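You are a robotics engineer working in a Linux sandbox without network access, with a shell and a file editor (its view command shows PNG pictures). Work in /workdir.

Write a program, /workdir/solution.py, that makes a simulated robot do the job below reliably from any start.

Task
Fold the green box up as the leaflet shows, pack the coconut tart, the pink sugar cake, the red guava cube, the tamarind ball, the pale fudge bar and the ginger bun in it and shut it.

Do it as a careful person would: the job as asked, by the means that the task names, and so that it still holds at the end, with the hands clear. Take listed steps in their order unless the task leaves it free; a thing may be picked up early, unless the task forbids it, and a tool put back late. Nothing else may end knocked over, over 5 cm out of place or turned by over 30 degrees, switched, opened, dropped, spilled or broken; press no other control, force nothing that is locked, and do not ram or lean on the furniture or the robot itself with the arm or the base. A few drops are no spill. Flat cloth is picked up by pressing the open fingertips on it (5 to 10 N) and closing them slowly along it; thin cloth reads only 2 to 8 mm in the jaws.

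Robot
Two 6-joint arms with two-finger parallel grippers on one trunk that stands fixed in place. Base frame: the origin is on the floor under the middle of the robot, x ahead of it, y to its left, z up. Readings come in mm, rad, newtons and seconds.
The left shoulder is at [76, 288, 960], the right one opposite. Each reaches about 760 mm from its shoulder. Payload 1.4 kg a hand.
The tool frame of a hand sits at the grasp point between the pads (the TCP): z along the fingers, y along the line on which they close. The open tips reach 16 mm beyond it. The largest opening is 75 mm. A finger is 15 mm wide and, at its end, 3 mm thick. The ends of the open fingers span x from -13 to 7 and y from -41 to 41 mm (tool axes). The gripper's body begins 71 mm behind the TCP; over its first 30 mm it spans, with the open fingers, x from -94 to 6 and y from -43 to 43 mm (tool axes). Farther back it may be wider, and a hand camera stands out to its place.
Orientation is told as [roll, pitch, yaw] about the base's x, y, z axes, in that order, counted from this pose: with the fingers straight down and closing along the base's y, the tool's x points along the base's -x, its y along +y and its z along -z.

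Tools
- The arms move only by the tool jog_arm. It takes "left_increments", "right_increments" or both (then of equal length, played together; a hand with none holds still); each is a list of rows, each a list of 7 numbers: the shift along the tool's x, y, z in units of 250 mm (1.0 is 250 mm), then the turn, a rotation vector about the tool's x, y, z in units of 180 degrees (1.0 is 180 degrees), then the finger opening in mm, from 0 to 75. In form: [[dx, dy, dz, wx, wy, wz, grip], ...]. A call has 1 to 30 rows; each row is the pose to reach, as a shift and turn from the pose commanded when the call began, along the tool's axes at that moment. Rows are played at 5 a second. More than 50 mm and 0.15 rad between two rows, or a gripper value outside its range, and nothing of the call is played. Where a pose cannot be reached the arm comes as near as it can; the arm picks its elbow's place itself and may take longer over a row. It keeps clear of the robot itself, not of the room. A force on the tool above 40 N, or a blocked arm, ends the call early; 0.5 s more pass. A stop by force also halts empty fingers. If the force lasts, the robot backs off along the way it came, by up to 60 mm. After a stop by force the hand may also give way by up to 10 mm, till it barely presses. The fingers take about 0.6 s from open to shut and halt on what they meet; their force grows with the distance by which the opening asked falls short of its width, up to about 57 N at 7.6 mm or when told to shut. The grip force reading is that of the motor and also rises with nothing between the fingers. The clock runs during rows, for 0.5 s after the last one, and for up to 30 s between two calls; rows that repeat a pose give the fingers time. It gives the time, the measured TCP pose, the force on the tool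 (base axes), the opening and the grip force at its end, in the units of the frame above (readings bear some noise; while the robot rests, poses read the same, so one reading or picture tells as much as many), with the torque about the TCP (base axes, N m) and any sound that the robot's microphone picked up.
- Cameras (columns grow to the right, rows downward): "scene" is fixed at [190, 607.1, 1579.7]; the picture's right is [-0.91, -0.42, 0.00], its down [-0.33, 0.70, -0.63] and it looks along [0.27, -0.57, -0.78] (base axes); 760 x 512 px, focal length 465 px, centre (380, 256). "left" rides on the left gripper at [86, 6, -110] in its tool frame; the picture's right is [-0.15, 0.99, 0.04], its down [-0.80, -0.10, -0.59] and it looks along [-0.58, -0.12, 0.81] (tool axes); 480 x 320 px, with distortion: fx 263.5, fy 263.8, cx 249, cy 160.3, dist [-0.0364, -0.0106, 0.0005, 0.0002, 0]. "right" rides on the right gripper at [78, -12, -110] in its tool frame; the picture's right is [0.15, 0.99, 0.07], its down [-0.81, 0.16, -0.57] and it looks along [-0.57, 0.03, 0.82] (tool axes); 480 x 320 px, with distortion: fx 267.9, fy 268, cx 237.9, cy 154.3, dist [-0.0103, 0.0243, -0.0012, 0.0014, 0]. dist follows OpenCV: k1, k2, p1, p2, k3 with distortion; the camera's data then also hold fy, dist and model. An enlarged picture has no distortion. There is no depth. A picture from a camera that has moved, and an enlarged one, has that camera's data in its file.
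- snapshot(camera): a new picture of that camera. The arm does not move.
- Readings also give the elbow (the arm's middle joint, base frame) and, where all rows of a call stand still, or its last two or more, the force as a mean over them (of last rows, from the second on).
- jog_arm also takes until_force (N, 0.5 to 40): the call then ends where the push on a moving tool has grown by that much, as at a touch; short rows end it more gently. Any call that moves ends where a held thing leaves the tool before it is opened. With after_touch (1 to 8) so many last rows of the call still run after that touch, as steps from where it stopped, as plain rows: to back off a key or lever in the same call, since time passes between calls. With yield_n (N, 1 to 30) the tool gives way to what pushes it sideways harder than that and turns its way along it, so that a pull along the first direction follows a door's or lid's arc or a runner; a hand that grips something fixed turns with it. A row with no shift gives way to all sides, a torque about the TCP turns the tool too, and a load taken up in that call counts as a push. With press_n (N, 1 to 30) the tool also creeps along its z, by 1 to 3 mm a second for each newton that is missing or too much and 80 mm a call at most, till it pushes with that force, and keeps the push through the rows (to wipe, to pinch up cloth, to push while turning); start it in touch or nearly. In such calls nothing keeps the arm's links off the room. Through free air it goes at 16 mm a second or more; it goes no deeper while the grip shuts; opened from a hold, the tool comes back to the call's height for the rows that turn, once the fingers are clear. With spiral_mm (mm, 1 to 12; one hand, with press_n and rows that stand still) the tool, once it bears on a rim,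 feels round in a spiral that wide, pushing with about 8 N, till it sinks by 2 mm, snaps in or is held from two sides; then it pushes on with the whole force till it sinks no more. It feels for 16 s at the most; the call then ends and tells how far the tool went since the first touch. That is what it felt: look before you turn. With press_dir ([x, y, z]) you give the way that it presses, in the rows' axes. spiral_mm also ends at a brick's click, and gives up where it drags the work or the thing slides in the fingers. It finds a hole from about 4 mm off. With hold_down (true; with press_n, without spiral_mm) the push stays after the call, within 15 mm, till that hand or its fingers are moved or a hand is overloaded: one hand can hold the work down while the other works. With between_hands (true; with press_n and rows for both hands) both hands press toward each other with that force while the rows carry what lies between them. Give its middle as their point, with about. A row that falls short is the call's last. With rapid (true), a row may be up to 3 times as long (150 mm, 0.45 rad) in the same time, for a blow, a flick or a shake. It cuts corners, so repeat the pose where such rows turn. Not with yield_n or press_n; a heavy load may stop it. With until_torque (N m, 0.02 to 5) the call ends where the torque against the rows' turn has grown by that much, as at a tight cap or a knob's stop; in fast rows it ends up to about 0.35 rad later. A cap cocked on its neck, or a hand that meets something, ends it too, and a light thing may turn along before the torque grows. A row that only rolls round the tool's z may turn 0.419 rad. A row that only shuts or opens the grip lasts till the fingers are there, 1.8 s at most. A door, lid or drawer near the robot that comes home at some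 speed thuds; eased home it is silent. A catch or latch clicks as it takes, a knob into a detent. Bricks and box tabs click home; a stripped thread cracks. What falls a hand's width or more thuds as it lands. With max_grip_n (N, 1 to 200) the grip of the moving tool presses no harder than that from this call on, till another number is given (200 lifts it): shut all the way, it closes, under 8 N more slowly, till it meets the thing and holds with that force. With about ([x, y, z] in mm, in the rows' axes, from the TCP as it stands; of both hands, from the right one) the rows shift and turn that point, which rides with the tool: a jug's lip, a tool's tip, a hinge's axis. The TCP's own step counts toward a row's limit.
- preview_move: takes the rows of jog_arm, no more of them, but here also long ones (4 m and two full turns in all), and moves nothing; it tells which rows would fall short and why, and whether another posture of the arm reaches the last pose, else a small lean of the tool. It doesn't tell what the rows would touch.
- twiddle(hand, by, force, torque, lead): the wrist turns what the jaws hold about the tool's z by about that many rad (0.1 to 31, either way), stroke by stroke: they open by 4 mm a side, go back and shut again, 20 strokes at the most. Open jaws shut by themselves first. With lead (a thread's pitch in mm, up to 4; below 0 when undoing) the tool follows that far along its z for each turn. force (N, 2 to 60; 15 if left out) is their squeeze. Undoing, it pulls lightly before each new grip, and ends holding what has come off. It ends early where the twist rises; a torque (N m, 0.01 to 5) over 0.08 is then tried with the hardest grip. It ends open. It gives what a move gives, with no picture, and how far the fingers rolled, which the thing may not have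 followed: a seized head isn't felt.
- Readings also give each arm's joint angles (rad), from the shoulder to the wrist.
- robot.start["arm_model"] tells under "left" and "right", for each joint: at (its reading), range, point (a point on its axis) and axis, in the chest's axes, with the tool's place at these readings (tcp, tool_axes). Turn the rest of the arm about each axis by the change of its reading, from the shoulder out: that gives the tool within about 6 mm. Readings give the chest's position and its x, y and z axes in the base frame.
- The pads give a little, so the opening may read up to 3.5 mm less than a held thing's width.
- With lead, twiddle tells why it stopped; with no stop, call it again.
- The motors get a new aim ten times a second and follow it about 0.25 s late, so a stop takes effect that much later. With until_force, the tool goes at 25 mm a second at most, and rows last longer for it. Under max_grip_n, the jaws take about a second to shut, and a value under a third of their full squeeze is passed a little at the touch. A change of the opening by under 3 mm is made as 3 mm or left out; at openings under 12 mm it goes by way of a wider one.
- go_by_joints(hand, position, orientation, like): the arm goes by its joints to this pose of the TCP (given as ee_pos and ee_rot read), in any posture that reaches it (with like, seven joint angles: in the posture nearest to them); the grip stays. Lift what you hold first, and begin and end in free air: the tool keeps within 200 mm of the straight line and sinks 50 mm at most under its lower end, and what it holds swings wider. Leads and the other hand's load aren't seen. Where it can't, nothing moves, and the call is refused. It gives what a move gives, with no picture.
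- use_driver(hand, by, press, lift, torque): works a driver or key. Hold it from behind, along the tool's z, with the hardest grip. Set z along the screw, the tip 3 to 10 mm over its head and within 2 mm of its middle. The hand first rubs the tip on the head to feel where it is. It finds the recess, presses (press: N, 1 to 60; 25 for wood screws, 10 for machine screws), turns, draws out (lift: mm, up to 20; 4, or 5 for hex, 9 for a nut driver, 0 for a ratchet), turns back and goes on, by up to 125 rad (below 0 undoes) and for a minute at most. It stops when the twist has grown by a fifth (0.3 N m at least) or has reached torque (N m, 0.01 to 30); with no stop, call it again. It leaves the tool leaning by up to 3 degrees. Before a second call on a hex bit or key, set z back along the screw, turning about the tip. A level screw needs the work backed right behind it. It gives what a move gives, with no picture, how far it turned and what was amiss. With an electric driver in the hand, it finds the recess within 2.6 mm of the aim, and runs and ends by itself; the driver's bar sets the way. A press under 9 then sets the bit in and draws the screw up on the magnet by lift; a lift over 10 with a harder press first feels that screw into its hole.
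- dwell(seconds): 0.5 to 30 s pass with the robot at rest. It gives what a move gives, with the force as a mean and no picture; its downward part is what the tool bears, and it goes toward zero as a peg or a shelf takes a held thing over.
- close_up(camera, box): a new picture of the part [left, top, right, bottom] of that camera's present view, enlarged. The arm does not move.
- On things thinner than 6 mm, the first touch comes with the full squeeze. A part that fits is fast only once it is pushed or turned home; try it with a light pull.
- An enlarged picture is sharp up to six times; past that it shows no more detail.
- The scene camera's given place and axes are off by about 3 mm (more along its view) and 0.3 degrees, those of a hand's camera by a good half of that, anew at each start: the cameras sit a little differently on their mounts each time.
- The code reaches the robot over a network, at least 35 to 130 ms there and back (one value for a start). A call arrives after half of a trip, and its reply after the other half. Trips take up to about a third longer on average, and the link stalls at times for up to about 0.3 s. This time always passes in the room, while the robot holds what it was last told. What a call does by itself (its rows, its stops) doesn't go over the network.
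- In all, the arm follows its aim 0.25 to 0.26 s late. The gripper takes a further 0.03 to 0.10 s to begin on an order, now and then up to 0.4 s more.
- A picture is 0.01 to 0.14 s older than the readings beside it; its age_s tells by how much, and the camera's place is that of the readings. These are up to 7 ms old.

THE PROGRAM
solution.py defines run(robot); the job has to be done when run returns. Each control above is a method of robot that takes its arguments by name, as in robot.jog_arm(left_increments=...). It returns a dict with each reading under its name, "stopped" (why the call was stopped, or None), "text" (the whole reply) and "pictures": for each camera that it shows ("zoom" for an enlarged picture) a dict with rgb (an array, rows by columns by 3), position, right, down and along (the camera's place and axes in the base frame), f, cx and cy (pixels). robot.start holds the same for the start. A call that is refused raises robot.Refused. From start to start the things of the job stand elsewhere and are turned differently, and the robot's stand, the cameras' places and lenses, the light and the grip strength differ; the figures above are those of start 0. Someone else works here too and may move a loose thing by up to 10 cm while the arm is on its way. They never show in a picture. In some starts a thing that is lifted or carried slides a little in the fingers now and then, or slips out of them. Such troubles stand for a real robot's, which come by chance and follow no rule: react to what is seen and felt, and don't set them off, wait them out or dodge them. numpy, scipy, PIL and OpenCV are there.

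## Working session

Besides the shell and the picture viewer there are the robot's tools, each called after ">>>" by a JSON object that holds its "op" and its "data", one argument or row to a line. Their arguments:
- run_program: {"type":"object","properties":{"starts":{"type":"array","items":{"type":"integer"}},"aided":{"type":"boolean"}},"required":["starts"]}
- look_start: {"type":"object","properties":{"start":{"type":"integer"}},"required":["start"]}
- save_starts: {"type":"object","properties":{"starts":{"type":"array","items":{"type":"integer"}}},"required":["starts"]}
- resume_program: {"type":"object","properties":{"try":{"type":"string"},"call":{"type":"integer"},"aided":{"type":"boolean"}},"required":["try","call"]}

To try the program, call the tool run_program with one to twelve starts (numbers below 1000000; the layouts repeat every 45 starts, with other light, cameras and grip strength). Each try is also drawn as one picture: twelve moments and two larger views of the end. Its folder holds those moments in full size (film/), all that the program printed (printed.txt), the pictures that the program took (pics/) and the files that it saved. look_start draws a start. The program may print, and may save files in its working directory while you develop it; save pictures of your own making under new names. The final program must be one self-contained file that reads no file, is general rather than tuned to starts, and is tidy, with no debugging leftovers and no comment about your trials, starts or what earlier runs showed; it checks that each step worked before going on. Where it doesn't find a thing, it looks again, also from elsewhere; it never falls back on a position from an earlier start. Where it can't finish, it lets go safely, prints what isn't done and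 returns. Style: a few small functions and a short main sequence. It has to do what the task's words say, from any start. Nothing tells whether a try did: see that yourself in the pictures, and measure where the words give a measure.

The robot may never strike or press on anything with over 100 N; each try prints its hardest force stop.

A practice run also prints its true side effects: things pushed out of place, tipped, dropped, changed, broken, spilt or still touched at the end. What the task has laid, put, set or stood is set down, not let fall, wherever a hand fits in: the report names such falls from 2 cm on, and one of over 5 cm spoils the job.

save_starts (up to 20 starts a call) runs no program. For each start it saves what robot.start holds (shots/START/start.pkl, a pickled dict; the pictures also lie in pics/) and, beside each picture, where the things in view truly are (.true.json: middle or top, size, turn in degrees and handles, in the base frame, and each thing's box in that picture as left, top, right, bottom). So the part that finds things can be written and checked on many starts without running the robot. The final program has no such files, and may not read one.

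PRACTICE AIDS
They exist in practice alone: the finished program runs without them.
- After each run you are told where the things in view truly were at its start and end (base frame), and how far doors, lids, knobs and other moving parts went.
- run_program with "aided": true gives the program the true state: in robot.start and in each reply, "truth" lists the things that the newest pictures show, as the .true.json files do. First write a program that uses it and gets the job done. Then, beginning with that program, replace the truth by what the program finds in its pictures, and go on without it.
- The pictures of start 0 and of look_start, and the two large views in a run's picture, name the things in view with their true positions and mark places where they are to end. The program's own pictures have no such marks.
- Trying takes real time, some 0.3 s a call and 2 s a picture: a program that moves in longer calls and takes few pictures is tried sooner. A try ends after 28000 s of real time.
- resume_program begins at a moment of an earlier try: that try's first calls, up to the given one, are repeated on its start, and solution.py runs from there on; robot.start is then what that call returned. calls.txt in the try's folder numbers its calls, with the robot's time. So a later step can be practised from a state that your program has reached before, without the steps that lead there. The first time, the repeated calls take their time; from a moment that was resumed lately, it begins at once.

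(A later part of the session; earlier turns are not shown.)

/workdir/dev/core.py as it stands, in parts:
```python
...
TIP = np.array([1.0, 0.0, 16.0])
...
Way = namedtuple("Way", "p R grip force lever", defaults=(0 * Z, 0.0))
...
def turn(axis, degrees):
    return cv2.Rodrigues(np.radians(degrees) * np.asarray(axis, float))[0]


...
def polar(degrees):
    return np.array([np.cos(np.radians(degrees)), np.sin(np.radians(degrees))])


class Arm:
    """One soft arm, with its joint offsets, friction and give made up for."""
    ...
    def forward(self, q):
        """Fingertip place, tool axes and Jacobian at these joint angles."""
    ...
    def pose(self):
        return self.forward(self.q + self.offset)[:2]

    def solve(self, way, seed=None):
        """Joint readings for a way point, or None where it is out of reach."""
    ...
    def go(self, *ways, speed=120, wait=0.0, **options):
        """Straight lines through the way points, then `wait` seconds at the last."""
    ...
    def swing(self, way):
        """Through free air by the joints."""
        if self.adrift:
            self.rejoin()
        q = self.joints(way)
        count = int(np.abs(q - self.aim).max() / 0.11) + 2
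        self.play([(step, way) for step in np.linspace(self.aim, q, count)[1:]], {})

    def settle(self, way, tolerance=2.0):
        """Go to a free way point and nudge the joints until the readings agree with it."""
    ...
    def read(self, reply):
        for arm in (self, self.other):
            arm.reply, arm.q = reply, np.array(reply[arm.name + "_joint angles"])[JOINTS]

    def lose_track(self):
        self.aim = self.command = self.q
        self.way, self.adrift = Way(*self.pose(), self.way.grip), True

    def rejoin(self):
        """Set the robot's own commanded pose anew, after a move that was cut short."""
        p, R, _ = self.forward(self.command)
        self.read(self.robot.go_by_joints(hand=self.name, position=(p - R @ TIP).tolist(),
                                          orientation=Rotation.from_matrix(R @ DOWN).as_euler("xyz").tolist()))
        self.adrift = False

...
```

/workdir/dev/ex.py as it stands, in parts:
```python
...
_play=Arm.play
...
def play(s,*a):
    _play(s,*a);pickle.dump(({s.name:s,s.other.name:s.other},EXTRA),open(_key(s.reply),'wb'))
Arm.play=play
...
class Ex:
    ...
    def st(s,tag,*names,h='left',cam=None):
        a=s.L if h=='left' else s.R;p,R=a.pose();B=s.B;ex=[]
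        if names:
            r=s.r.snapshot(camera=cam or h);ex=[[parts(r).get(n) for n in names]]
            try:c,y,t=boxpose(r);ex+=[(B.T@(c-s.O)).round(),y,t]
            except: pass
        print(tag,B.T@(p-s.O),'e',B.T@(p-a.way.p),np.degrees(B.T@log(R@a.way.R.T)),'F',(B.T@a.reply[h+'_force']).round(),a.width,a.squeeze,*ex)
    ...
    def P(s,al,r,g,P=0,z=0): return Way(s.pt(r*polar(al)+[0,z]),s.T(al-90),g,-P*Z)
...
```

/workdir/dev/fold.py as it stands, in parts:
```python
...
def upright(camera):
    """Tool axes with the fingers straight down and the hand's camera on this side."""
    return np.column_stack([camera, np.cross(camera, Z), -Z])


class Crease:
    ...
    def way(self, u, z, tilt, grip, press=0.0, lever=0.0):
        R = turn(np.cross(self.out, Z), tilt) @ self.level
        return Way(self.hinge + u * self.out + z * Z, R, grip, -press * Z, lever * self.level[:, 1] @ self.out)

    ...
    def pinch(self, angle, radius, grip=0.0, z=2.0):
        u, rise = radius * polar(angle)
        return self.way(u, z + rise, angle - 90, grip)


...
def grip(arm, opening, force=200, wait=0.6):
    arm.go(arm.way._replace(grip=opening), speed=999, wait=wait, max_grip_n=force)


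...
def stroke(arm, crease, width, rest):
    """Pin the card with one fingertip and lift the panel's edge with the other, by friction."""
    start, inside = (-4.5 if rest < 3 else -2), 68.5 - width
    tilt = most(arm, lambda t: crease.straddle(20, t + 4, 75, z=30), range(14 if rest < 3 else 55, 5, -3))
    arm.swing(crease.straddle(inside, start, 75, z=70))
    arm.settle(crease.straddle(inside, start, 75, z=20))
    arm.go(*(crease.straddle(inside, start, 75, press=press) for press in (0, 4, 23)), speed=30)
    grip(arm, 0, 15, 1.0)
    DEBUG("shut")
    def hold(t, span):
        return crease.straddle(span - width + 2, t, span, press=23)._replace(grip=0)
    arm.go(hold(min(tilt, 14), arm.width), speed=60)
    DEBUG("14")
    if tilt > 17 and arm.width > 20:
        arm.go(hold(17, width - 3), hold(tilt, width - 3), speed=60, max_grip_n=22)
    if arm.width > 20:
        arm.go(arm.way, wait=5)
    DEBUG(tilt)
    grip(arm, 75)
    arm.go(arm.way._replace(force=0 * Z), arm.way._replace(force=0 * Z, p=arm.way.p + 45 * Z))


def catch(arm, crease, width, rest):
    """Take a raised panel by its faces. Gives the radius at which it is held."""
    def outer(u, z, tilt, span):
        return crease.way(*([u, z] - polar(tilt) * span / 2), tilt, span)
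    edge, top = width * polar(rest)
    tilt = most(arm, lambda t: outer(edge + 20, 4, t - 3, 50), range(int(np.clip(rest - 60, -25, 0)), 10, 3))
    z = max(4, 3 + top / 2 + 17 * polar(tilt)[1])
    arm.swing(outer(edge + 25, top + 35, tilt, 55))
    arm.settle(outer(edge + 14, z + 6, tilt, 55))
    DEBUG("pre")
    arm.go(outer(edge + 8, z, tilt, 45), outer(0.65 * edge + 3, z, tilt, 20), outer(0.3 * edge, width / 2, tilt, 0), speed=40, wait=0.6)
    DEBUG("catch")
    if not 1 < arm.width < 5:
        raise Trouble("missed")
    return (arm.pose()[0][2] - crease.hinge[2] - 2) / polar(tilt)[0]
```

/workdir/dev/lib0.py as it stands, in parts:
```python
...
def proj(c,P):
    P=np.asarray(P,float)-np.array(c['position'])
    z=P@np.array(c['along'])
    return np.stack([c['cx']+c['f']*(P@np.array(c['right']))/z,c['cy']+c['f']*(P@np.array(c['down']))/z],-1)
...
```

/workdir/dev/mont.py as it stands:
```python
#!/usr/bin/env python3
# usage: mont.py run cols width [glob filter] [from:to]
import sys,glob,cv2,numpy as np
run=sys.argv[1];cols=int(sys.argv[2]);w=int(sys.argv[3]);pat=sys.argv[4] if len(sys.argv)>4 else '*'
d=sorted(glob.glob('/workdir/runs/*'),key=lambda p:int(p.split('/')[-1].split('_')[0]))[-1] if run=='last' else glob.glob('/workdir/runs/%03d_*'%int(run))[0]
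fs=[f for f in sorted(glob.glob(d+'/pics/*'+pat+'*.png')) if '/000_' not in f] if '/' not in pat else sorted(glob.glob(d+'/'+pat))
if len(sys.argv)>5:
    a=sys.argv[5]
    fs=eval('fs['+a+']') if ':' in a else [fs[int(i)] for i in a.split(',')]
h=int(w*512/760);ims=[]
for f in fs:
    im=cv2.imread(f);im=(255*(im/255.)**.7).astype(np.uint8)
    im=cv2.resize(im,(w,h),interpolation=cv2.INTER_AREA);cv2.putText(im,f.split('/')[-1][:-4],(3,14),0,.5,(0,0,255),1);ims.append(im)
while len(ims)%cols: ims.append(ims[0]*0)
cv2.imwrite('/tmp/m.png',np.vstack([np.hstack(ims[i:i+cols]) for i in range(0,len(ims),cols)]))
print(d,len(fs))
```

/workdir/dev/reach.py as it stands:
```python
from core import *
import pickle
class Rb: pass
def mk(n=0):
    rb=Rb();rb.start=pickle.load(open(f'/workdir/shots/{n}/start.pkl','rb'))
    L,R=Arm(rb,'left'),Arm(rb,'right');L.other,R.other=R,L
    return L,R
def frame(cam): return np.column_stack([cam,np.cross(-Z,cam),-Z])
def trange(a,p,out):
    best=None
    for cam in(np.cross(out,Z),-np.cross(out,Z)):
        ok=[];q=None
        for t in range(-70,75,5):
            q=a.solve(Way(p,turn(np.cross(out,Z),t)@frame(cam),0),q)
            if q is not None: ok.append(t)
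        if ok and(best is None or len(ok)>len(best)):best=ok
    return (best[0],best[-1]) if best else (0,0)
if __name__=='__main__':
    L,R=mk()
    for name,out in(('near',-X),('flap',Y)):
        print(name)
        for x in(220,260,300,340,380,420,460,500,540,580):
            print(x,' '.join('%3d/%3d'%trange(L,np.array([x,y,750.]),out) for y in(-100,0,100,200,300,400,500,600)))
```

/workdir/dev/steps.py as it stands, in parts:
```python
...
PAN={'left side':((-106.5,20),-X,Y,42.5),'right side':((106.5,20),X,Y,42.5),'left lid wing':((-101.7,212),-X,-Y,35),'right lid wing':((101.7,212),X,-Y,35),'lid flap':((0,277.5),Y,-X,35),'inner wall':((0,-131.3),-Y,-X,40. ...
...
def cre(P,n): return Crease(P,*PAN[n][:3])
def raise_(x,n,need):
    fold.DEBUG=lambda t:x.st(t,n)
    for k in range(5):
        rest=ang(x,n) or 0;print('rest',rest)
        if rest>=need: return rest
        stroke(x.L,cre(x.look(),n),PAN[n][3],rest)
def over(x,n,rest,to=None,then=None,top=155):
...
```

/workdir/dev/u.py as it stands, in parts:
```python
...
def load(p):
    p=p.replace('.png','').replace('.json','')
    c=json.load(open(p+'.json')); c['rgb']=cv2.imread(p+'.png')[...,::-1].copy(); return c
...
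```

```bash
cd /workdir; tail -4 runs/040_start0/calls.txt
python3 - <<'E'
s=open('dev/fold.py').read()
s=s.replace("span, press=23)._replace(grip=0)","span, press=np.interp(t, [17, 35], [23, 8]))._replace(grip=0)")
s=s.replace("arm.go(hold(17, width - 3), hold(tilt, width - 3), speed=60","arm.go(*(hold(t, width - 3) for t in np.linspace(17, tilt, 3)), speed=60")
s=s.replace("outer(0.3 * edge, width / 2, tilt, 0), speed=40, wait=0.6)\n","speed=40)\n    arm.go(outer(0.3 * edge, width / 2, tilt, 0), speed=999, wait=0.6, max_grip_n=200)\n")
open('dev/fold.py','w').write(s)
s=open('dev/ex.py').read()
s=s.replace("    _play(s,*a);pickle.dump","    try: _play(s,*a)\n    finally: pickle.dump")
open('dev/ex.py','w').write(s)
E
cat > solution.py <<'E'
import sys,os
sys.path.insert(0,'/workdir/dev')
from steps import *
def run(robot):
    x=Ex(robot);z=x.O[2];L=x.L
    L.read(robot.start);L.lose_track()
    L.go(L.way._replace(grip=75),L.way._replace(grip=75,p=L.way.p+80*Z));x.st('up')
    L.rejoin();x.st('rejoined');print(robot.start['t'],L.reply['t'])
    L.settle(L.way._replace(p=L.way.p-10*Z));x.st('settled')
    r=raise_(x,'right side',33)
    over(x,'right side',r)
E
```

```text
161 231.4 s snapshot
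162 233.3 s jog_arm
163 233.3 s snapshot
164 234.8 s jog_arm
```

>>> {"op": "resume_program", "data": {
  "try": "040_start0",
  "call": 164,
  "aided": true
}}

```text
start 0: the program crashed; ended at 263 s after 22 calls; force stops 2, the hardest at 40 N; side effects: sweet box is still touched; sweet box right side is still touched; picture: runs/041_start0/film.png
truly, at the start (base frame, mm): green box middle [428.0, 93.0, 738.0], turned 19.0 degrees; coconut tart middle [664.0, -187.0, 751.0], turned -24.0 degrees; green box inside top [427.0, 95.0, 739.0], turned 19.0 degrees; pink sugar cake middle [620.0, -255.0, 752.0], turned -53.0 degrees; red guava cube middle [514.0, -202.0, 752.0], turned 165.0 degrees; tamarind ball middle [566.0, -325.0, 753.0], turned 88.0 degrees; pale fudge bar middle [590.0, -146.0, 750.0], turned -166.0 degrees; ginger bun middle [499.0, -278.0, 752.0], turned 173.0 degrees; green box left side middle [307.0, 51.0, 738.0], turned to 0.0 degrees (shut 90.0, open 0.0); green box left back ear middle [273.0, 149.0, 738.0], turned to 0.0 degrees (shut 90.0, open 0.0); green box left front ear middle [341.0, -48.0, 738.0], turned to 0.0 degrees (shut 90.0, open 0.0); green box back wall middle [394.0, 191.0, 738.0], turned to -0.0 degrees (shut 90.0, open 0.0); green box front wall middle [462.0, -4.0, 738.0], turned to -0.0 degrees (shut 90.0, open 0.0); green box wall top middle [470.0, -28.0, 738.0], turned to -0.0 degrees (shut 90.0, open 0.0); green box left lid wing middle [249.0, 248.0, 738.0], turned to 0.0 degrees (shut 90.0, open 0.0); green box inner wall middle [478.0, -51.0, 738.0], turned to 0.0 degrees (shut 90.0, open 0.0)
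truly, at the end (base frame, mm): green box middle [359.0, 281.0, 738.0], turned -1.0 degrees; coconut tart middle [664.0, -187.0, 751.0], turned -24.0 degrees; green box inside top [359.0, 282.0, 739.0], turned -1.0 degrees; pink sugar cake middle [620.0, -255.0, 752.0], turned -53.0 degrees; red guava cube middle [514.0, -202.0, 752.0], turned 165.0 degrees; tamarind ball middle [566.0, -325.0, 753.0], turned 88.0 degrees; pale fudge bar middle [590.0, -146.0, 750.0], turned -166.0 degrees; ginger bun middle [499.0, -278.0, 752.0], turned 173.0 degrees; green box right side middle [484.0, 277.0, 748.0], turned to 28.4 degrees (shut 90.0, open 0.0); green box right back ear middle [486.0, 380.0, 748.0], turned to 1.1 degrees (shut 90.0, open 0.0); green box right front ear middle [481.0, 172.0, 748.0], turned to 0.0 degrees (shut 90.0, open 0.0); green box back wall middle [361.0, 384.0, 738.0], turned to 0.1 degrees (shut 90.0, open 0.0); green box front wall middle [356.0, 177.0, 738.0], turned to 0.2 degrees (shut 90.0, open 0.0); green box wall top middle [355.0, 152.0, 738.0], turned to -0.0 degrees (shut 90.0, open 0.0); green box right lid wing middle [482.0, 482.0, 738.0], turned to 0.3 degrees (shut 90.0, open 0.0); green box inner wall middle [355.0, 128.0, 738.0], turned to -0.0 degrees (shut 90.0, open 0.0)
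truly, parts that move: green box left side turns from 90 (shut) to 0 (open) degrees: 0 at the start, 0 to 136.3 on the way, 80.9 at the end; green box left back ear turns from 90 (shut) to 0 (open) degrees: 0 at the start, -2.8 to 0 on the way, -1.2 at the end; green box left front ear turns from 90 (shut) to 0 (open) degrees: 0 at the start, -2.7 to 0 on the way, -1.2 at the end; green box back wall turns from 90 (shut) to 0 (open) degrees: -0 at the start, -0 to 0.4 on the way, 0.1 at the end; green box front wall turns from 90 (shut) to 0 (open) degrees: -0 at the start, -0 to 0.2 on the way, 0.2 at the end; green box wall top turns from 90 (shut) to 0 (open) degrees: -0 at the start, -0 to -0 on the way, -0 at the end; green box left lid wing turns from 90 (shut) to 0 (open) degrees: 0 at the start, 0 to 0 on the way, 0 at the end; green box inner wall turns from 90 (shut) to 0 (open) degrees: 0 at the start, 0 to 0 on the way, -0 at the end
STATE OFF 11.6
up [123.9  20.1  81.4] e [-0.2  2.4 -7.2] [0.6 1.2 0.1] F [ 0. -0. -4.] 75.0 0.0
rejoined [122.7  19.3  89.7] e [-1.4  1.6  1.2] [ 0.7  0.9 -0. ] F [ 3.  0. -2.] 75.0 0.1
234.8 238.0
settled [126.3  17.1  81.7] e [ 2.2 -0.7  3.2] [-0.1 -0.5 -0.1] F [-7.  1.  1.] 75.0 0.0
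rest 11.9
shut [113.6  17.3  -5.5] e [-4.3 -2.7 -7.2] [-0.6  0.8 -0.2] F [ 1. -1. 27.] 67.5 15.4 [11.9] [ 1. -1.  2.] -1.0 0
14 [111.   14.3   4.1] e [-1.2 -5.7 -7.1] [-1.7 -0.7 -0.6] F [ 1.  2. 23.] 57.2 6.7 [37.8] [-1. -0.  2.] -1.0 0
Traceback (most recent call last):
  File "solution.py", line 10, in run
    r=raise_(x,'right side',33)
  File "/workdir/dev/steps.py", line 14, in raise_
    stroke(x.L,cre(x.look(),n),PAN[n][3],rest)
    ~~~~~~^^^^^^^^^^^^^^^^^^^^^^^^^^^^^^^^^^^^
  File "/workdir/dev/fold.py", line 70, in stroke
    arm.go(*(hold(t, width - 3) for t in np.linspace(17, tilt, 3)), speed=60, max_grip_n=22)
    ~~~~~~^^^^^^^^^^^^^^^^^^^^^^^^^^^^^^^^^^^^^^^^^^^^^^^^^^^^^^^^^^^^^^^^^^^^^^^^^^^^^^^^^^
  File "/workdir/dev/core.py", line 110, in go
    self.play(path + path[-1:] * int(5 * wait), options)
    ~~~~~~~~~^^^^^^^^^^^^^^^^^^^^^^^^^^^^^^^^^^^^^^^^^^^
  File "/workdir/dev/ex.py", line 11, in play
    try: _play(s,*a)
         ~~~~~^^^^^^
  File "/workdir/dev/core.py", line 163, in play
    raise Trouble(reply["stopped"] or [l for l in reply["text"].split("\n") if "out of reach" in l][0])
core.Trouble: stopped in row 4 (left hand): the force on the tool passed its limit at 40 N (the readings are from after the stop); the commanded pose is now the measured one
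```

```bash
cd /workdir; tail -1 runs/041_start0/calls.txt
python3 - <<'E'
s=open('dev/fold.py').read()
s=s.replace("np.interp(t, [17, 35], [23, 8])","np.interp(t, [14, 19, 35], [23, 11, 8])")
s=s.replace("for t in np.linspace(17, tilt, 3)), speed=60","for t in (15, *np.linspace(19, tilt, 3))), speed=35").replace("tilt > 17","tilt > 19")
open('dev/fold.py','w').write(s)
s=open('dev/steps.py').read()
s=s.replace("        stroke(x.L,cre(x.look(),n),PAN[n][3],rest)\n","        try: stroke(x.L,cre(x.look(),n),PAN[n][3],rest)\n        except Trouble as e: print(e);free(x.L)\n")
s+='''def free(L):
    w=L.way._replace(grip=75,force=0*Z);L.go(w,w._replace(p=w.p+80*Z),max_grip_n=200)
'''
open('dev/steps.py','w').write(s)
E
cat > solution.py <<'E'
import sys,os
sys.path.insert(0,'/workdir/dev')
from steps import *
def run(robot):
    x=Ex(robot);z=x.O[2];L=x.L
    free(L)
    r=raise_(x,'right side',33)
    over(x,'right side',r)
    L.swing(Way(np.array([300,560,950.]),upright(-X),75))
    robot.close_up(camera='scene',box=[230,230,560,510])
E
```

```text
186 262.5 s jog_arm
```

>>> {"op": "resume_program", "data": {
  "try": "041_start0",
  "call": 186,
  "aided": true
}}

```text
start 0: the program ran to its end; ended at 397 s after 80 calls; force stops 4, the hardest at 40 N; side effects: none; picture: runs/042_start0/film.png
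truly, at the start (base frame, mm): green box middle [428.0, 93.0, 738.0], turned 19.0 degrees; coconut tart middle [664.0, -187.0, 751.0], turned -24.0 degrees; green box inside top [427.0, 95.0, 739.0], turned 19.0 degrees; pink sugar cake middle [620.0, -255.0, 752.0], turned -53.0 degrees; red guava cube middle [514.0, -202.0, 752.0], turned 165.0 degrees; tamarind ball middle [566.0, -325.0, 753.0], turned 88.0 degrees; pale fudge bar middle [590.0, -146.0, 750.0], turned -166.0 degrees; ginger bun middle [499.0, -278.0, 752.0], turned 173.0 degrees; green box left side middle [307.0, 51.0, 738.0], turned to 0.0 degrees (shut 90.0, open 0.0); green box left back ear middle [273.0, 149.0, 738.0], turned to 0.0 degrees (shut 90.0, open 0.0); green box left front ear middle [341.0, -48.0, 738.0], turned to 0.0 degrees (shut 90.0, open 0.0); green box back wall middle [394.0, 191.0, 738.0], turned to -0.0 degrees (shut 90.0, open 0.0); green box front wall middle [462.0, -4.0, 738.0], turned to -0.0 degrees (shut 90.0, open 0.0); green box wall top middle [470.0, -28.0, 738.0], turned to -0.0 degrees (shut 90.0, open 0.0); green box left lid wing middle [249.0, 248.0, 738.0], turned to 0.0 degrees (shut 90.0, open 0.0); green box inner wall middle [478.0, -51.0, 738.0], turned to 0.0 degrees (shut 90.0, open 0.0)
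truly, at the end (base frame, mm): green box middle [336.0, 289.0, 738.0], turned -7.0 degrees; coconut tart middle [664.0, -187.0, 751.0], turned -24.0 degrees; green box inside top [336.0, 291.0, 739.0], turned -7.0 degrees; pink sugar cake middle [620.0, -255.0, 752.0], turned -53.0 degrees; red guava cube middle [514.0, -202.0, 752.0], turned 165.0 degrees; tamarind ball middle [566.0, -325.0, 753.0], turned 88.0 degrees; pale fudge bar middle [590.0, -146.0, 750.0], turned -166.0 degrees; ginger bun middle [499.0, -278.0, 752.0], turned 173.0 degrees; green box left lid wing middle [242.0, 506.0, 738.0], turned to 0.4 degrees (shut 90.0, open 0.0); green box lid middle [359.0, 489.0, 738.0], turned to -0.0 degrees (shut 90.0, open 0.0); green box left back ear middle [238.0, 404.0, 759.0], turned to -1.1 degrees (shut 90.0, open 0.0); green box back wall middle [348.0, 392.0, 738.0], turned to 0.0 degrees (shut 90.0, open 0.0); green box right back ear middle [456.0, 379.0, 759.0], turned to -1.1 degrees (shut 90.0, open 0.0); green box left side middle [226.0, 302.0, 759.0], turned to 79.8 degrees (shut 90.0, open 0.0); green box right side middle [444.0, 277.0, 759.0], turned to 84.8 degrees (shut 90.0, open 0.0); green box left front ear middle [214.0, 198.0, 759.0], turned to -1.0 degrees (shut 90.0, open 0.0)
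truly, parts that move: green box left side turns from 90 (shut) to 0 (open) degrees: 0 at the start, 0 to 80 on the way, 79.8 at the end; green box left back ear turns from 90 (shut) to 0 (open) degrees: 0 at the start, -1.1 to 0 on the way, -1.1 at the end; green box left front ear turns from 90 (shut) to 0 (open) degrees: 0 at the start, -1 to 0 on the way, -1 at the end; green box back wall turns from 90 (shut) to 0 (open) degrees: -0 at the start, -0 to 0.1 on the way, 0 at the end; green box front wall turns from 90 (shut) to 0 (open) degrees: -0 at the start, -0 to 0.3 on the way, 0 at the end; green box wall top turns from 90 (shut) to 0 (open) degrees: -0 at the start, -0.1 to -0 on the way, -0 at the end; green box left lid wing turns from 90 (shut) to 0 (open) degrees: 0 at the start, 0 to 0.4 on the way, 0.4 at the end; green box inner wall turns from 90 (shut) to 0 (open) degrees: 0 at the start, 0 to 0 on the way, -0 at the end
rest 11.9
shut [114.5  17.6  -4.5] e [-3.5 -2.4 -6.2] [-0.6  0.7 -0.2] F [-2. -0. 26.] 68.2 13.1 [11.9] [1. 0. 2.] -2.0 0
14 [108.5  16.2   4.4] e [-3.4 -3.8 -6.9] [-1.   0.5 -0.5] F [ 1.  0. 25.] 64.5 9.5 [40.0] [1. 0. 2.] -2.0 0
stopped in row 4 (left hand): the force on the tool passed its limit at 40 N (the readings are from after the stop); the commanded pose is now the measured one
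rest 12.9
shut [112.6  17.   -5.2] e [-5.4 -3.  -6.9] [-0.7  0.8 -0.2] F [-0. -1. 27.] 69.3 10.7 [12.9] [2. 0. 2.] -4.0 0
14 [108.1  14.8   4.9] e [-3.3 -5.2 -6.5] [-1.2 -0.1 -0.4] F [ 2.  1. 23.] 62.9 4.1 [40.8] [1. 0. 2.] -4.0 0
55 [102.3  18.3   3.1] e [-16.5  -1.7 -16.1] [-0.2  2.8 -0.4] F [ 1. -1.  5.] 0.0 33.5 [30.4] [-2.  2.  2.] -5.0 0
rest 30.4
shut [115.1  16.9  -4.3] e [-2.9 -3.1 -6. ] [-0.8  0.5  0.1] F [-1. -1. 26.] 71.3 11.6 [22.3] [ 6. -1.  2.] -4.0 0
stopped in row 4 (left hand): the force on the tool passed its limit at 40 N (the readings are from after the stop); the commanded pose is now the measured one
rest 30.5
shut [114.2  17.   -4.6] e [-3.7 -3.  -6.3] [-0.7  1.1 -0.1] F [-2. -0. 27.] 57.9 9.6 [38.1] [5. 0. 2.] -5.0 0
14 [105.8  15.9   2.3] e [-11.4  -4.1  -7.7] [-1.   1.4 -0.1] F [ 1.  0. 23.] 44.7 3.8 [73.2] [5. 0. 2.] -5.0 0
55 [103.3  19.1   5.9] e [-15.5  -0.9 -13.3] [ 0.8  2.7 -0.3] F [ 1. -3. 12.] 5.7 20.0 [134.3] [1. 2. 2.] -6.0 0
rest 70.5
pre [106.4  18.7  29.2] e [-0.8 -1.3  0.2] [ 0.  -0.  -0.3] F [ 0. -2.  2.] 54.6 0.1 [54.7] [ 1. -1.  2.] -6.0 0
catch [98.4 20.7 29.1] e [-12.4   0.7   7.8] [0.4 2.4 0.2] F [-8. -1.  7.] 2.0 57.3 [87.2] [-11.   1.   2.] -6.0 0
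r 27.059456328122792
143 [84.8 22.5 20.9] e [-0.1  2.5  2.6] [ 0.5 -0.3  0.7] F [3. 1. 4.] 2.0 57.2 [142.5] [5. 5. 2.] -6.0 0
back [110.1  19.3  30.4] e [ 1.  -0.7  1.5] [ 0.1 -0.3 -0.3] F [-7. -1.  1.] 2.0 57.0 [85.0] [2. 0. 2.] -7.0 0
off [119.3  19.   82.8] e [ 5.  -1.   1.2] [ 0.  -1.1 -0.3] F [ 0. -0. -3.] 45.3 0.1 [84.8] [2. 0. 2.] -7.0 0
```

```bash
cd /workdir; tail -1 runs/042_start0/calls.txt; python3 dev/mont.py last 1 760 zoom
```

```text
266 396.9 s close_up
/workdir/runs/042_start0 1
```

View /tmp/m.png

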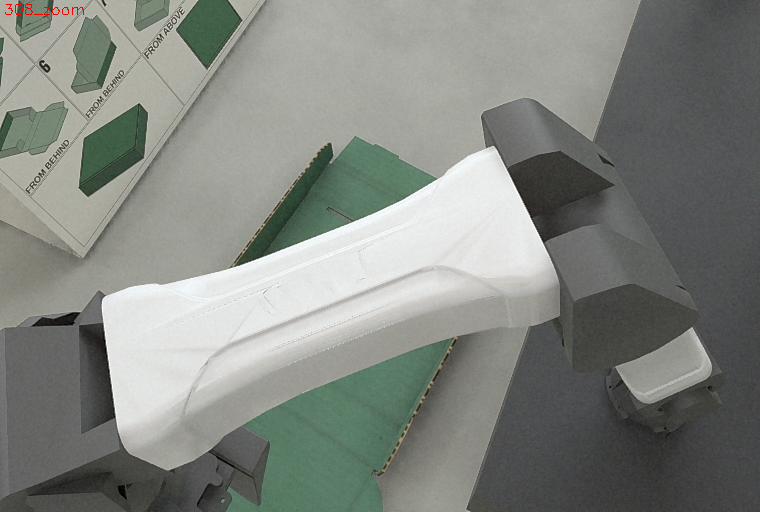

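```bash
cd /workdir; cat >> dev/steps.py <<'E'
def lean(direction,t,side):
    """Fingers leaning along `direction` (closing line in the upright plane)."""
    d=np.array([*polar(direction),0]);return turn(np.cross(d,Z),t)@upright(side*np.cross(d,Z))
def park(x,zoom=True):
    L=x.L
    L.go(L.way._replace(p=L.way.p+Z*max(0,x.O[2]+130-L.way.p[2])))
    L.swing(Way(np.array([270,200,980.]),upright(-X),L.way.grip))
    L.swing(Way(np.array([140,20,1020.]),upright(Y),L.way.grip))
    if zoom: pic(x)
def unpark(x):
    x.L.swing(Way(np.array([300,250,980.]),upright(-X),x.L.way.grip))
def pic(x,at=(0,40),s=150):
    from lib0 import proj
    c=x.r.snapshot(camera='scene')['pictures']['scene'];u,v=proj(c,x.look().at(*at))
    v=min(v,512-s*2/3)
    x.r.close_up(camera='scene',box=[int(u-s),int(v-s*2/3),int(u+s),int(v+s*2/3)])
def ears(x):
    L,R=x.L,x.R;P=x.look();Rr=lean(P.yaw+70,45,1)
    R.swing(Way(np.array([330,-150,950.]),Rr,0));R.swing(Way(P.at(0,-130,70),Rr,0));R.settle(Way(P.at(0,-125,15),Rr,0),4)
    R.go(Way(P.at(0,-125,3),Rr,0),Way(P.at(0,-125,3),Rr,0,-10*Z),speed=30);x.st('hold',h='right')
    for sx,sy,n in((-1,-1,'left front ear'),(1,-1,'right front ear'),(1,1,'right back ear'),(-1,1,'left back ear')):
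        Rl=upright(-P.R[:,0])
        def at(a,z=27,r=37):
            c,s=r*polar(a);return Way(P.at(sx*(108-s)-3,sy*(78+c),z),Rl,0)
        L.swing(at(-45,90));L.settle(at(-45,50),3)
        L.go(*(at(a) for a in range(-45,136,20)),speed=60,wait=7);x.st('held',n,n.split()[0]+' side')
        L.go(at(100),at(65),at(60,90),speed=80);x.st('off',n,n.split()[0]+' side')
    R.go(Way(P.at(0,-125,3),Rr,0),Way(P.at(0,-150,70),Rr,0),Way(P.at(-40,-330,120),Rr,0))
E
cat > solution.py <<'E'
import sys,os
sys.path.insert(0,'/workdir/dev')
from steps import *
def run(robot):
    x=Ex(robot);z=x.O[2];L=x.L
    ears(x)
    N=('front wall','wall top','inner wall')
    fold.DEBUG=lambda t:x.st(t,*N)
    L.go(L.way._replace(p=L.way.p+30*Z))
    stroke(L,cre(x.look(),'inner wall'),40.5,0);x.st('off',*N)
    park(x)
E
```

```text
(no output)
```

>>> {"op": "resume_program", "data": {
  "try": "042_start0",
  "call": 266,
  "aided": true
}}

```text
start 0: the program crashed; ended at 397 s after 2 calls; force stops 3, the hardest at 40 N; side effects: none; picture: runs/043_start0/film.png
truly, at the start (base frame, mm): green box middle [428.0, 93.0, 738.0], turned 19.0 degrees; coconut tart middle [664.0, -187.0, 751.0], turned -24.0 degrees; green box inside top [427.0, 95.0, 739.0], turned 19.0 degrees; pink sugar cake middle [620.0, -255.0, 752.0], turned -53.0 degrees; red guava cube middle [514.0, -202.0, 752.0], turned 165.0 degrees; tamarind ball middle [566.0, -325.0, 753.0], turned 88.0 degrees; pale fudge bar middle [590.0, -146.0, 750.0], turned -166.0 degrees; ginger bun middle [499.0, -278.0, 752.0], turned 173.0 degrees; green box left side middle [307.0, 51.0, 738.0], turned to 0.0 degrees (shut 90.0, open 0.0); green box left back ear middle [273.0, 149.0, 738.0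], turned to 0.0 degrees (shut 90.0, open 0.0); green box left front ear middle [341.0, -48.0, 738.0], turned to 0.0 degrees (shut 90.0, open 0.0); green box back wall middle [394.0, 191.0, 738.0], turned to -0.0 degrees (shut 90.0, open 0.0); green box front wall middle [462.0, -4.0, 738.0], turned to -0.0 degrees (shut 90.0, open 0.0); green box wall top middle [470.0, -28.0, 738.0], turned to -0.0 degrees (shut 90.0, open 0.0); green box left lid wing middle [249.0, 248.0, 738.0], turned to 0.0 degrees (shut 90.0, open 0.0); green box inner wall middle [478.0, -51.0, 738.0], turned to 0.0 degrees (shut 90.0, open 0.0)
truly, at the end (base frame, mm): green box middle [336.0, 289.0, 738.0], turned -7.0 degrees; coconut tart middle [664.0, -187.0, 751.0], turned -24.0 degrees; green box inside top [336.0, 291.0, 739.0], turned -7.0 degrees; pink sugar cake middle [620.0, -255.0, 752.0], turned -53.0 degrees; red guava cube middle [514.0, -202.0, 752.0], turned 165.0 degrees; tamarind ball middle [566.0, -325.0, 753.0], turned 88.0 degrees; pale fudge bar middle [590.0, -146.0, 750.0], turned -166.0 degrees; ginger bun middle [499.0, -278.0, 752.0], turned 173.0 degrees; green box left lid wing middle [242.0, 506.0, 738.0], turned to 0.4 degrees (shut 90.0, open 0.0); green box lid middle [359.0, 489.0, 738.0], turned to -0.0 degrees (shut 90.0, open 0.0); green box left back ear middle [238.0, 404.0, 759.0], turned to -1.1 degrees (shut 90.0, open 0.0); green box back wall middle [348.0, 392.0, 738.0], turned to 0.0 degrees (shut 90.0, open 0.0); green box right back ear middle [456.0, 379.0, 759.0], turned to -1.1 degrees (shut 90.0, open 0.0); green box left side middle [226.0, 302.0, 759.0], turned to 79.8 degrees (shut 90.0, open 0.0); green box right side middle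 [444.0, 277.0, 759.0], turned to 84.8 degrees (shut 90.0, open 0.0); green box left front ear middle [214.0, 198.0, 759.0], turned to -1.0 degrees (shut 90.0, open 0.0)
truly, parts that move: green box left side turns from 90 (shut) to 0 (open) degrees: 0 at the start, 0 to 79.8 on the way, 79.8 at the end; green box left back ear turns from 90 (shut) to 0 (open) degrees: 0 at the start, -1.1 to 0 on the way, -1.1 at the end; green box left front ear turns from 90 (shut) to 0 (open) degrees: 0 at the start, -1 to 0 on the way, -1 at the end; green box back wall turns from 90 (shut) to 0 (open) degrees: -0 at the start, -0 to 0.1 on the way, 0 at the end; green box front wall turns from 90 (shut) to 0 (open) degrees: -0 at the start, -0 to 0.3 on the way, 0 at the end; green box wall top turns from 90 (shut) to 0 (open) degrees: -0 at the start, -0.1 to -0 on the way, -0 at the end; green box left lid wing turns from 90 (shut) to 0 (open) degrees: 0 at the start, 0 to 0.4 on the way, 0.4 at the end; green box inner wall turns from 90 (shut) to 0 (open) degrees: 0 at the start, 0 to 0 on the way, -0 at the end
STATE OFF 1.4
Traceback (most recent call last):
  File "solution.py", line 6, in run
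    ears(x)
    ~~~~^^^
  File "/workdir/dev/steps.py", line 48, in ears
    R.swing(Way(np.array([330,-150,950.]),Rr,0));R.swing(Way(P.at(0,-130,70),Rr,0));R.settle(Way(P.at(0,-125,15),Rr,0),4)
    ~~~~~~~^^^^^^^^^^^^^^^^^^^^^^^^^^^^^^^^^^^^^
  File "/workdir/dev/core.py", line 116, in swing
    q = self.joints(way)
  File "/workdir/dev/core.py", line 93, in joints
    raise Trouble(f"the {self.name} hand cannot reach {np.round(way.p)}")
core.Trouble: the right hand cannot reach [ 330. -150.  950.]
```

```bash
cd /workdir; tail -1 runs/043_start0/calls.txt; python3 dev/mont.py last 1 760 zoom -1:
```

```text
268 397.0 s snapshot
/workdir/runs/043_start0 1
```

View /tmp/m.png

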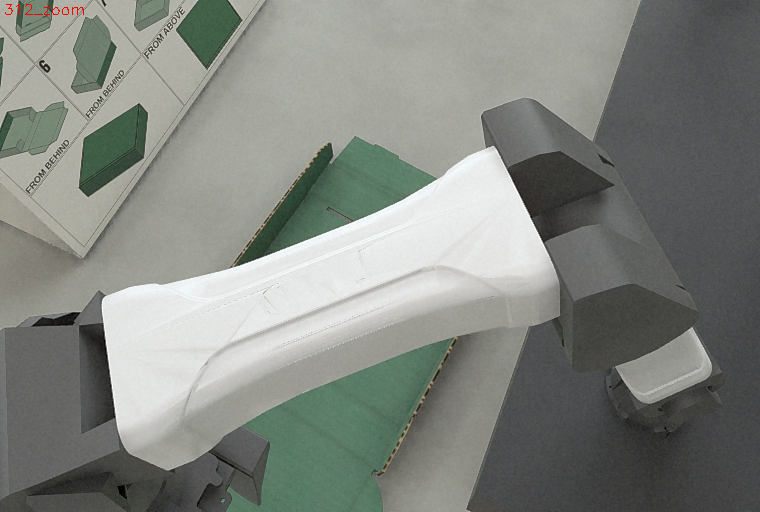

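```bash
cd /workdir; cat > dev/dry.py <<'E'
import sys;sys.path.insert(0,'/workdir/dev')
import ex,core,runpy,pickle
from core import *
BODY=np.array([(x,y,z) for x in(-94,6) for y in(-43,43) for z in(-71,-101)]+[(x,y,z) for x in(66,106) for y in(-20,20) for z in(-100,-130)]+[(-90,y,-47) for y in(-26,26)])-TIP
class Rb:
    start=pickle.load(open('/workdir/shots/0/start.pkl','rb'))
    def __getattr__(s,n): return lambda **k:s.start
log=dict(w=(1e9,),z=(1e9,),b=(1e9,))
def play(s,path,options):
    import traceback
    where=[f'{f.name}:{f.lineno}' for f in traceback.extract_stack() if 'core' not in f.filename and 'dry' not in f.filename][-1]
    po,Ro=s.other.pose();wo=po+Ro@([-44,0,-166]-TIP);bo=po+BODY@Ro.T
    for q,way in path:
        p,R,_=s.forward(q+s.offset);w=p+R@([-44,0,-166]-TIP);b=p+BODY@R.T
        for k,v in(('w',np.linalg.norm(w-wo)),('z',b[:,2].min()-736.3),('b',np.linalg.norm(b[:,None]-bo,axis=2).min())): log[k]=min(log[k],(round(v),where))
    s.aim,s.way=path[-1];s.q=s.command=s.aim
core.Arm.play=play
core.Arm.width=property(lambda s:float(sys.argv[4]) if len(sys.argv)>4 else 2.5)
def loc(s): s.O[:2]=[float(v) for v in sys.argv[1:3]];s.yaw=float(sys.argv[3]);s.B=turn(Z,s.yaw)
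ex.Ex.loc=loc;ex.Ex.st=lambda *a,**k:None
import steps;steps.ang=lambda x,n:40
try: runpy.run_path('/workdir/solution.py')['run'](Rb())
finally: print(log)
E
sed -i 's/R.swing(Way(np.array(\[330,-150,950.\]),Rr,0))/R.swing(Way(np.array([300,0,950.]),Rr,0))/' dev/steps.py; python3 dev/dry.py 336 289 -7 60 2>&1 | tail -8
```

```text
  File "/workdir/dev/steps.py", line 37, in park
    L.swing(Way(np.array([140,20,1020.]),upright(Y),L.way.grip))
    ~~~~~~~^^^^^^^^^^^^^^^^^^^^^^^^^^^^^^^^^^^^^^^^^^^^^^^^^^^^^
  File "/workdir/dev/core.py", line 116, in swing
    q = self.joints(way)
  File "/workdir/dev/core.py", line 93, in joints
    raise Trouble(f"the {self.name} hand cannot reach {np.round(way.p)}")
core.Trouble: the left hand cannot reach [ 140.   20. 1020.]
```

```bash
cd /workdir; python3 - <<'E'
s=open('dev/steps.py').read()
s=s.replace("[270,200,980.]","[290,380,990.]").replace("[140,20,1020.]),upright(Y)","[80,560,1010.]),upright(-Y)").replace("[300,250,980.]","[290,380,990.]")
open('dev/steps.py','w').write(s)
E
python3 dev/dry.py 336 289 -7 60 2>&1 | tail -8
```

```text
  File "/workdir/dev/steps.py", line 37, in park
    L.swing(Way(np.array([80,560,1010.]),upright(-Y),L.way.grip))
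    ~~~~~~~^^^^^^^^^^^^^^^^^^^^^^^^^^^^^^^^^^^^^^^^^^^^^^^^^^^^^^
  File "/workdir/dev/core.py", line 116, in swing
    q = self.joints(way)
  File "/workdir/dev/core.py", line 93, in joints
    raise Trouble(f"the {self.name} hand cannot reach {np.round(way.p)}")
core.Trouble: the left hand cannot reach [  80.  560. 1010.]
```

```bash
cd /workdir; python3 - <<'E'
s=open('dev/steps.py').read()
s=s.replace("Way(np.array([290,380,990.]),upright(-X),L.way.grip)","home(L,-.3)").replace("Way(np.array([80,560,1010.]),upright(-Y),L.way.grip)","home(L,-1.6)").replace("Way(np.array([290,380,990.]),upright(-X),x.L.way.grip)","home(x.L,-.3)")
s+='''def home(a,j): return Way(*a.forward(np.array([j,0.0,1.75,1.25,1.57,0])+a.offset)[:2],a.way.grip)
'''
open('dev/steps.py','w').write(s)
E
cd dev; python3 -c "
from reach import *
L,R=mk()
for q in([0,0,1.75,1.25,1.57,0],[0,-.3,2.0,1.25,1.57,0],[0,-.5,2.2,1.25,1.57,0]):print(L.forward(np.array(q))[0],L.forward(np.array(q))[1][:,2])"; cd ..; python3 dev/dry.py 336 289 -7 60 2>&1 | tail -8
```

```text
[323.38565046 299.92518241 979.3747029 ] [ 1.41150455e-01 -8.74142736e-04 -9.89987770e-01]
[257.28350983 299.92657331 980.05838594] [ 1.9045282e-01 -8.7518014e-04 -9.8169596e-01]
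[208.72243183 299.92759511 959.53298132] [ 1.9045282e-01 -8.7518014e-04 -9.8169596e-01]
{'w': (140, 'ears:55'), 'z': (29, 'ears:49'), 'b': (14, 'ears:55')}
```

```bash
cd /workdir; sed -i 's/lean(P.yaw+70,45,1)/lean(P.yaw+88,45,1)/; s/Rl=upright(-P.R\[:,0\])/Rl=turn(P.R[:,0],min(0,sy*10))@upright(-P.R[:,0])/; s/P.at(0,-125,/P.at(0,-140,/g' dev/steps.py; python3 dev/dry.py 336 289 -7 60 2>&1 | tail -8
```

```text
  File "/workdir/dev/steps.py", line 48, in ears
    R.swing(Way(np.array([300,0,950.]),Rr,0));R.swing(Way(P.at(0,-130,70),Rr,0));R.settle(Way(P.at(0,-140,15),Rr,0),4)
    ~~~~~~~^^^^^^^^^^^^^^^^^^^^^^^^^^^^^^^^^^
  File "/workdir/dev/core.py", line 116, in swing
    q = self.joints(way)
  File "/workdir/dev/core.py", line 93, in joints
    raise Trouble(f"the {self.name} hand cannot reach {np.round(way.p)}")
core.Trouble: the right hand cannot reach [300.   0. 950.]
```

```bash
cd /workdir/dev; python3 -c "
from reach import *
from steps import lean
L,R=mk()
for p in([320,150,740],[400,150,740],[350,250,780]):
 for d in(65,80,90):
  print(p,d,[[(lambda q:None if q is None else np.degrees(q[3:]).round().tolist())(R.solve(Way(np.array(p,float),lean(d,t,s),0))) for t in(25,45)] for s in(1,-1)])
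"; cd ..; sed -i 's/lean(P.yaw+88,45,1)/lean(P.yaw+88,45,-1)/' dev/steps.py; python3 dev/dry.py 336 289 -7 60 2>&1 | tail -3
```

```text
[320, 150, 740] 65 [[[11.0, 90.0, -90.0], [-29.0, 90.0, -90.0]], [[13.0, 85.0, 79.0], [-27.0, 81.0, 81.0]]]
[320, 150, 740] 80 [[[11.0, 83.0, -106.0], [-28.0, 76.0, -105.0]], [[19.0, 78.0, 64.0], [-17.0, 68.0, 66.0]]]
[320, 150, 740] 90 [[None, [-23.0, 67.0, -115.0]], [[25.0, 74.0, 53.0], [-8.0, 61.0, 56.0]]]
[400, 150, 740] 65 [[[18.0, 86.0, -98.0], [-22.0, 83.0, -97.0]], [[24.0, 82.0, 73.0], [-15.0, 75.0, 75.0]]]
[400, 150, 740] 80 [[[20.0, 79.0, -114.0], [-17.0, 70.0, -112.0]], [[34.0, 76.0, 57.0], [-3.0, 64.0, 60.0]]]
[400, 150, 740] 90 [[None, None], [[43.0, 72.0, 47.0], [8.0, 57.0, 50.0]]]
[350, 250, 780] 65 [[[41.0, 91.0, -89.0], [-5.0, 91.0, -89.0]], [[43.0, 87.0, 83.0], [-4.0, 84.0, 84.0]]]
[350, 250, 780] 80 [[[39.0, 83.0, -104.0], [-5.0, 78.0, -102.0]], [None, [5.0, 71.0, 70.0]]]
[350, 250, 780] 90 [[[40.0, 79.0, -115.0], [-1.0, 69.0, -112.0]], [None, [15.0, 64.0, 61.0]]]
{'w': (153, 'ears:48'), 'z': (29, 'ears:49'), 'b': (14, 'ears:48')}
```

```bash
cd /workdir; python3 - <<'E'
s=open('dev/dry.py').read()
s=s.replace("try: runpy","""_a=ex.arms
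def arms(r):
    L,R=_a(r);L.q=L.aim=L.command=np.array([-1,0.0,1.75,1.25,1.57,0]);L.way=Way(*L.pose(),75);return L,R
ex.arms=arms
try: runpy""")
open('dev/dry.py','w').write(s)
E
python3 dev/dry.py 336 289 -7 60 2>&1 | tail -3
```

```text
{'w': (224, 'ears:55'), 'z': (29, 'ears:49'), 'b': (39, 'ears:55')}
```

>>> {"op": "resume_program", "data": {
  "try": "042_start0",
  "call": 266,
  "aided": true
}}

```text
start 0: the program crashed; ended at 409 s after 7 calls; force stops 0; side effects: sweet box inner is still touched; picture: runs/044_start0/film.png
truly, at the start (base frame, mm): green box middle [428.0, 93.0, 738.0], turned 19.0 degrees; coconut tart middle [664.0, -187.0, 751.0], turned -24.0 degrees; green box inside top [427.0, 95.0, 739.0], turned 19.0 degrees; pink sugar cake middle [620.0, -255.0, 752.0], turned -53.0 degrees; red guava cube middle [514.0, -202.0, 752.0], turned 165.0 degrees; tamarind ball middle [566.0, -325.0, 753.0], turned 88.0 degrees; pale fudge bar middle [590.0, -146.0, 750.0], turned -166.0 degrees; ginger bun middle [499.0, -278.0, 752.0], turned 173.0 degrees; green box left side middle [307.0, 51.0, 738.0], turned to 0.0 degrees (shut 90.0, open 0.0); green box left back ear middle [273.0, 149.0, 738.0], turned to 0.0 degrees (shut 90.0, open 0.0); green box left front ear middle [341.0, -48.0, 738.0], turned to 0.0 degrees (shut 90.0, open 0.0); green box back wall middle [394.0, 191.0, 738.0], turned to -0.0 degrees (shut 90.0, open 0.0); green box front wall middle [462.0, -4.0, 738.0], turned to -0.0 degrees (shut 90.0, open 0.0); green box wall top middle [470.0, -28.0, 738.0], turned to -0.0 degrees (shut 90.0, open 0.0); green box left lid wing middle [249.0, 248.0, 738.0], turned to 0.0 degrees (shut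 90.0, open 0.0); green box inner wall middle [478.0, -51.0, 738.0], turned to 0.0 degrees (shut 90.0, open 0.0)
truly, at the end (base frame, mm): green box middle [336.0, 290.0, 738.0], turned -7.0 degrees; coconut tart middle [664.0, -187.0, 751.0], turned -24.0 degrees; green box inside top [336.0, 291.0, 739.0], turned -7.0 degrees; pink sugar cake middle [620.0, -255.0, 752.0], turned -53.0 degrees; red guava cube middle [514.0, -202.0, 752.0], turned 165.0 degrees; tamarind ball middle [566.0, -325.0, 753.0], turned 88.0 degrees; pale fudge bar middle [590.0, -146.0, 750.0], turned -166.0 degrees; ginger bun middle [499.0, -278.0, 752.0], turned 173.0 degrees; green box inner wall middle [319.0, 138.0, 738.0], turned to 0.1 degrees (shut 90.0, open 0.0); green box wall top middle [321.0, 162.0, 738.0], turned to -0.0 degrees (shut 90.0, open 0.0); green box front wall middle [324.0, 187.0, 738.0], turned to -0.0 degrees (shut 90.0, open 0.0); green box left front ear middle [214.0, 198.0, 759.0], turned to -1.0 degrees (shut 90.0, open 0.0); green box right front ear middle [432.0, 173.0, 759.0], turned to -1.1 degrees (shut 90.0, open 0.0); green box left side middle [226.0, 302.0, 759.0], turned to 79.8 degrees (shut 90.0, open 0.0); green box right side middle [444.0, 277.0, 759.0], turned to 84.8 degrees (shut 90.0, open 0.0); green box left back ear middle [238.0, 404.0, 759.0], turned to -1.1 degrees (shut 90.0, open 0.0)
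truly, parts that move: green box left side turns from 90 (shut) to 0 (open) degrees: 0 at the start, 0 to 79.8 on the way, 79.8 at the end; green box left back ear turns from 90 (shut) to 0 (open) degrees: 0 at the start, -1.1 to 0 on the way, -1.1 at the end; green box left front ear turns from 90 (shut) to 0 (open) degrees: 0 at the start, -1 to 0 on the way, -1 at the end; green box back wall turns from 90 (shut) to 0 (open) degrees: -0 at the start, -0 to -0 on the way, -0 at the end; green box front wall turns from 90 (shut) to 0 (open) degrees: -0 at the start, -0 to -0 on the way, -0 at the end; green box wall top turns from 90 (shut) to 0 (open) degrees: -0 at the start, -0 to -0 on the way, -0 at the end; green box left lid wing turns from 90 (shut) to 0 (open) degrees: 0 at the start, 0 to 0.4 on the way, 0.4 at the end; green box inner wall turns from 90 (shut) to 0 (open) degrees: 0 at the start, 0 to 0.1 on the way, 0.1 at the end
STATE OFF 1.4
hold [  -1.5 -141.1    0.1] e [-1.5 -1.1 -2.9] [ 0.3 -0.5  0.4] F [-2. -4. 17.] 0.0 39.4
Traceback (most recent call last):
  File "solution.py", line 6, in run
    ears(x)
    ~~~~^^^
  File "/workdir/dev/steps.py", line 54, in ears
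    L.swing(at(-45,90));L.settle(at(-45,50),3)
    ~~~~~~~^^^^^^^^^^^^
  File "/workdir/dev/core.py", line 118, in swing
    self.play([(step, way) for step in np.linspace(self.aim, q, count)[1:]], {})
    ~~~~~~~~~^^^^^^^^^^^^^^^^^^^^^^^^^^^^^^^^^^^^^^^^^^^^^^^^^^^^^^^^^^^^^^^^^^^
  File "/workdir/dev/ex.py", line 11, in play
    try: _play(s,*a)
         ~~~~~^^^^^^
  File "/workdir/dev/core.py", line 163, in play
    raise Trouble(reply["stopped"] or [l for l in reply["text"].split("\n") if "out of reach" in l][0])
core.Trouble: left hand out of reach, approached as far as the arm can: row 13 (row 13: the arm would meet the robot's body; short by 26.0 mm and 0.017 rad)
```

```bash
cd /workdir; cat >> dev/steps.py <<'E'
def carry(x,n,rest,to,r=27):
    L=x.L;c=cre(x.look(),n)
    L.swing(c.pinch(rest,100,45));L.settle(c.pinch(rest,55,45),3);L.go(c.pinch(rest,r,45));grip(L,0)
    L.go(c.pinch(rest,r,z=5));c=cre(to,n);L.go(c.pinch(rest,r,z=5),speed=80);L.settle(c.pinch(rest,r),4)
    grip(L,45);L.go(c.pinch(rest,100,45));print(x.look())
E
sed -i "s/^    ears(x)/    carry(x,'right side',85,Place(np.array([405,280,z]),0));ears(x)/" solution.py; python3 dev/dry.py 405 280 0 60 2>&1 | tail -3
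```

```text
  File "/workdir/dev/core.py", line 93, in joints
    raise Trouble(f"the {self.name} hand cannot reach {np.round(way.p)}")
core.Trouble: the left hand cannot reach [536. 176. 826.]
```

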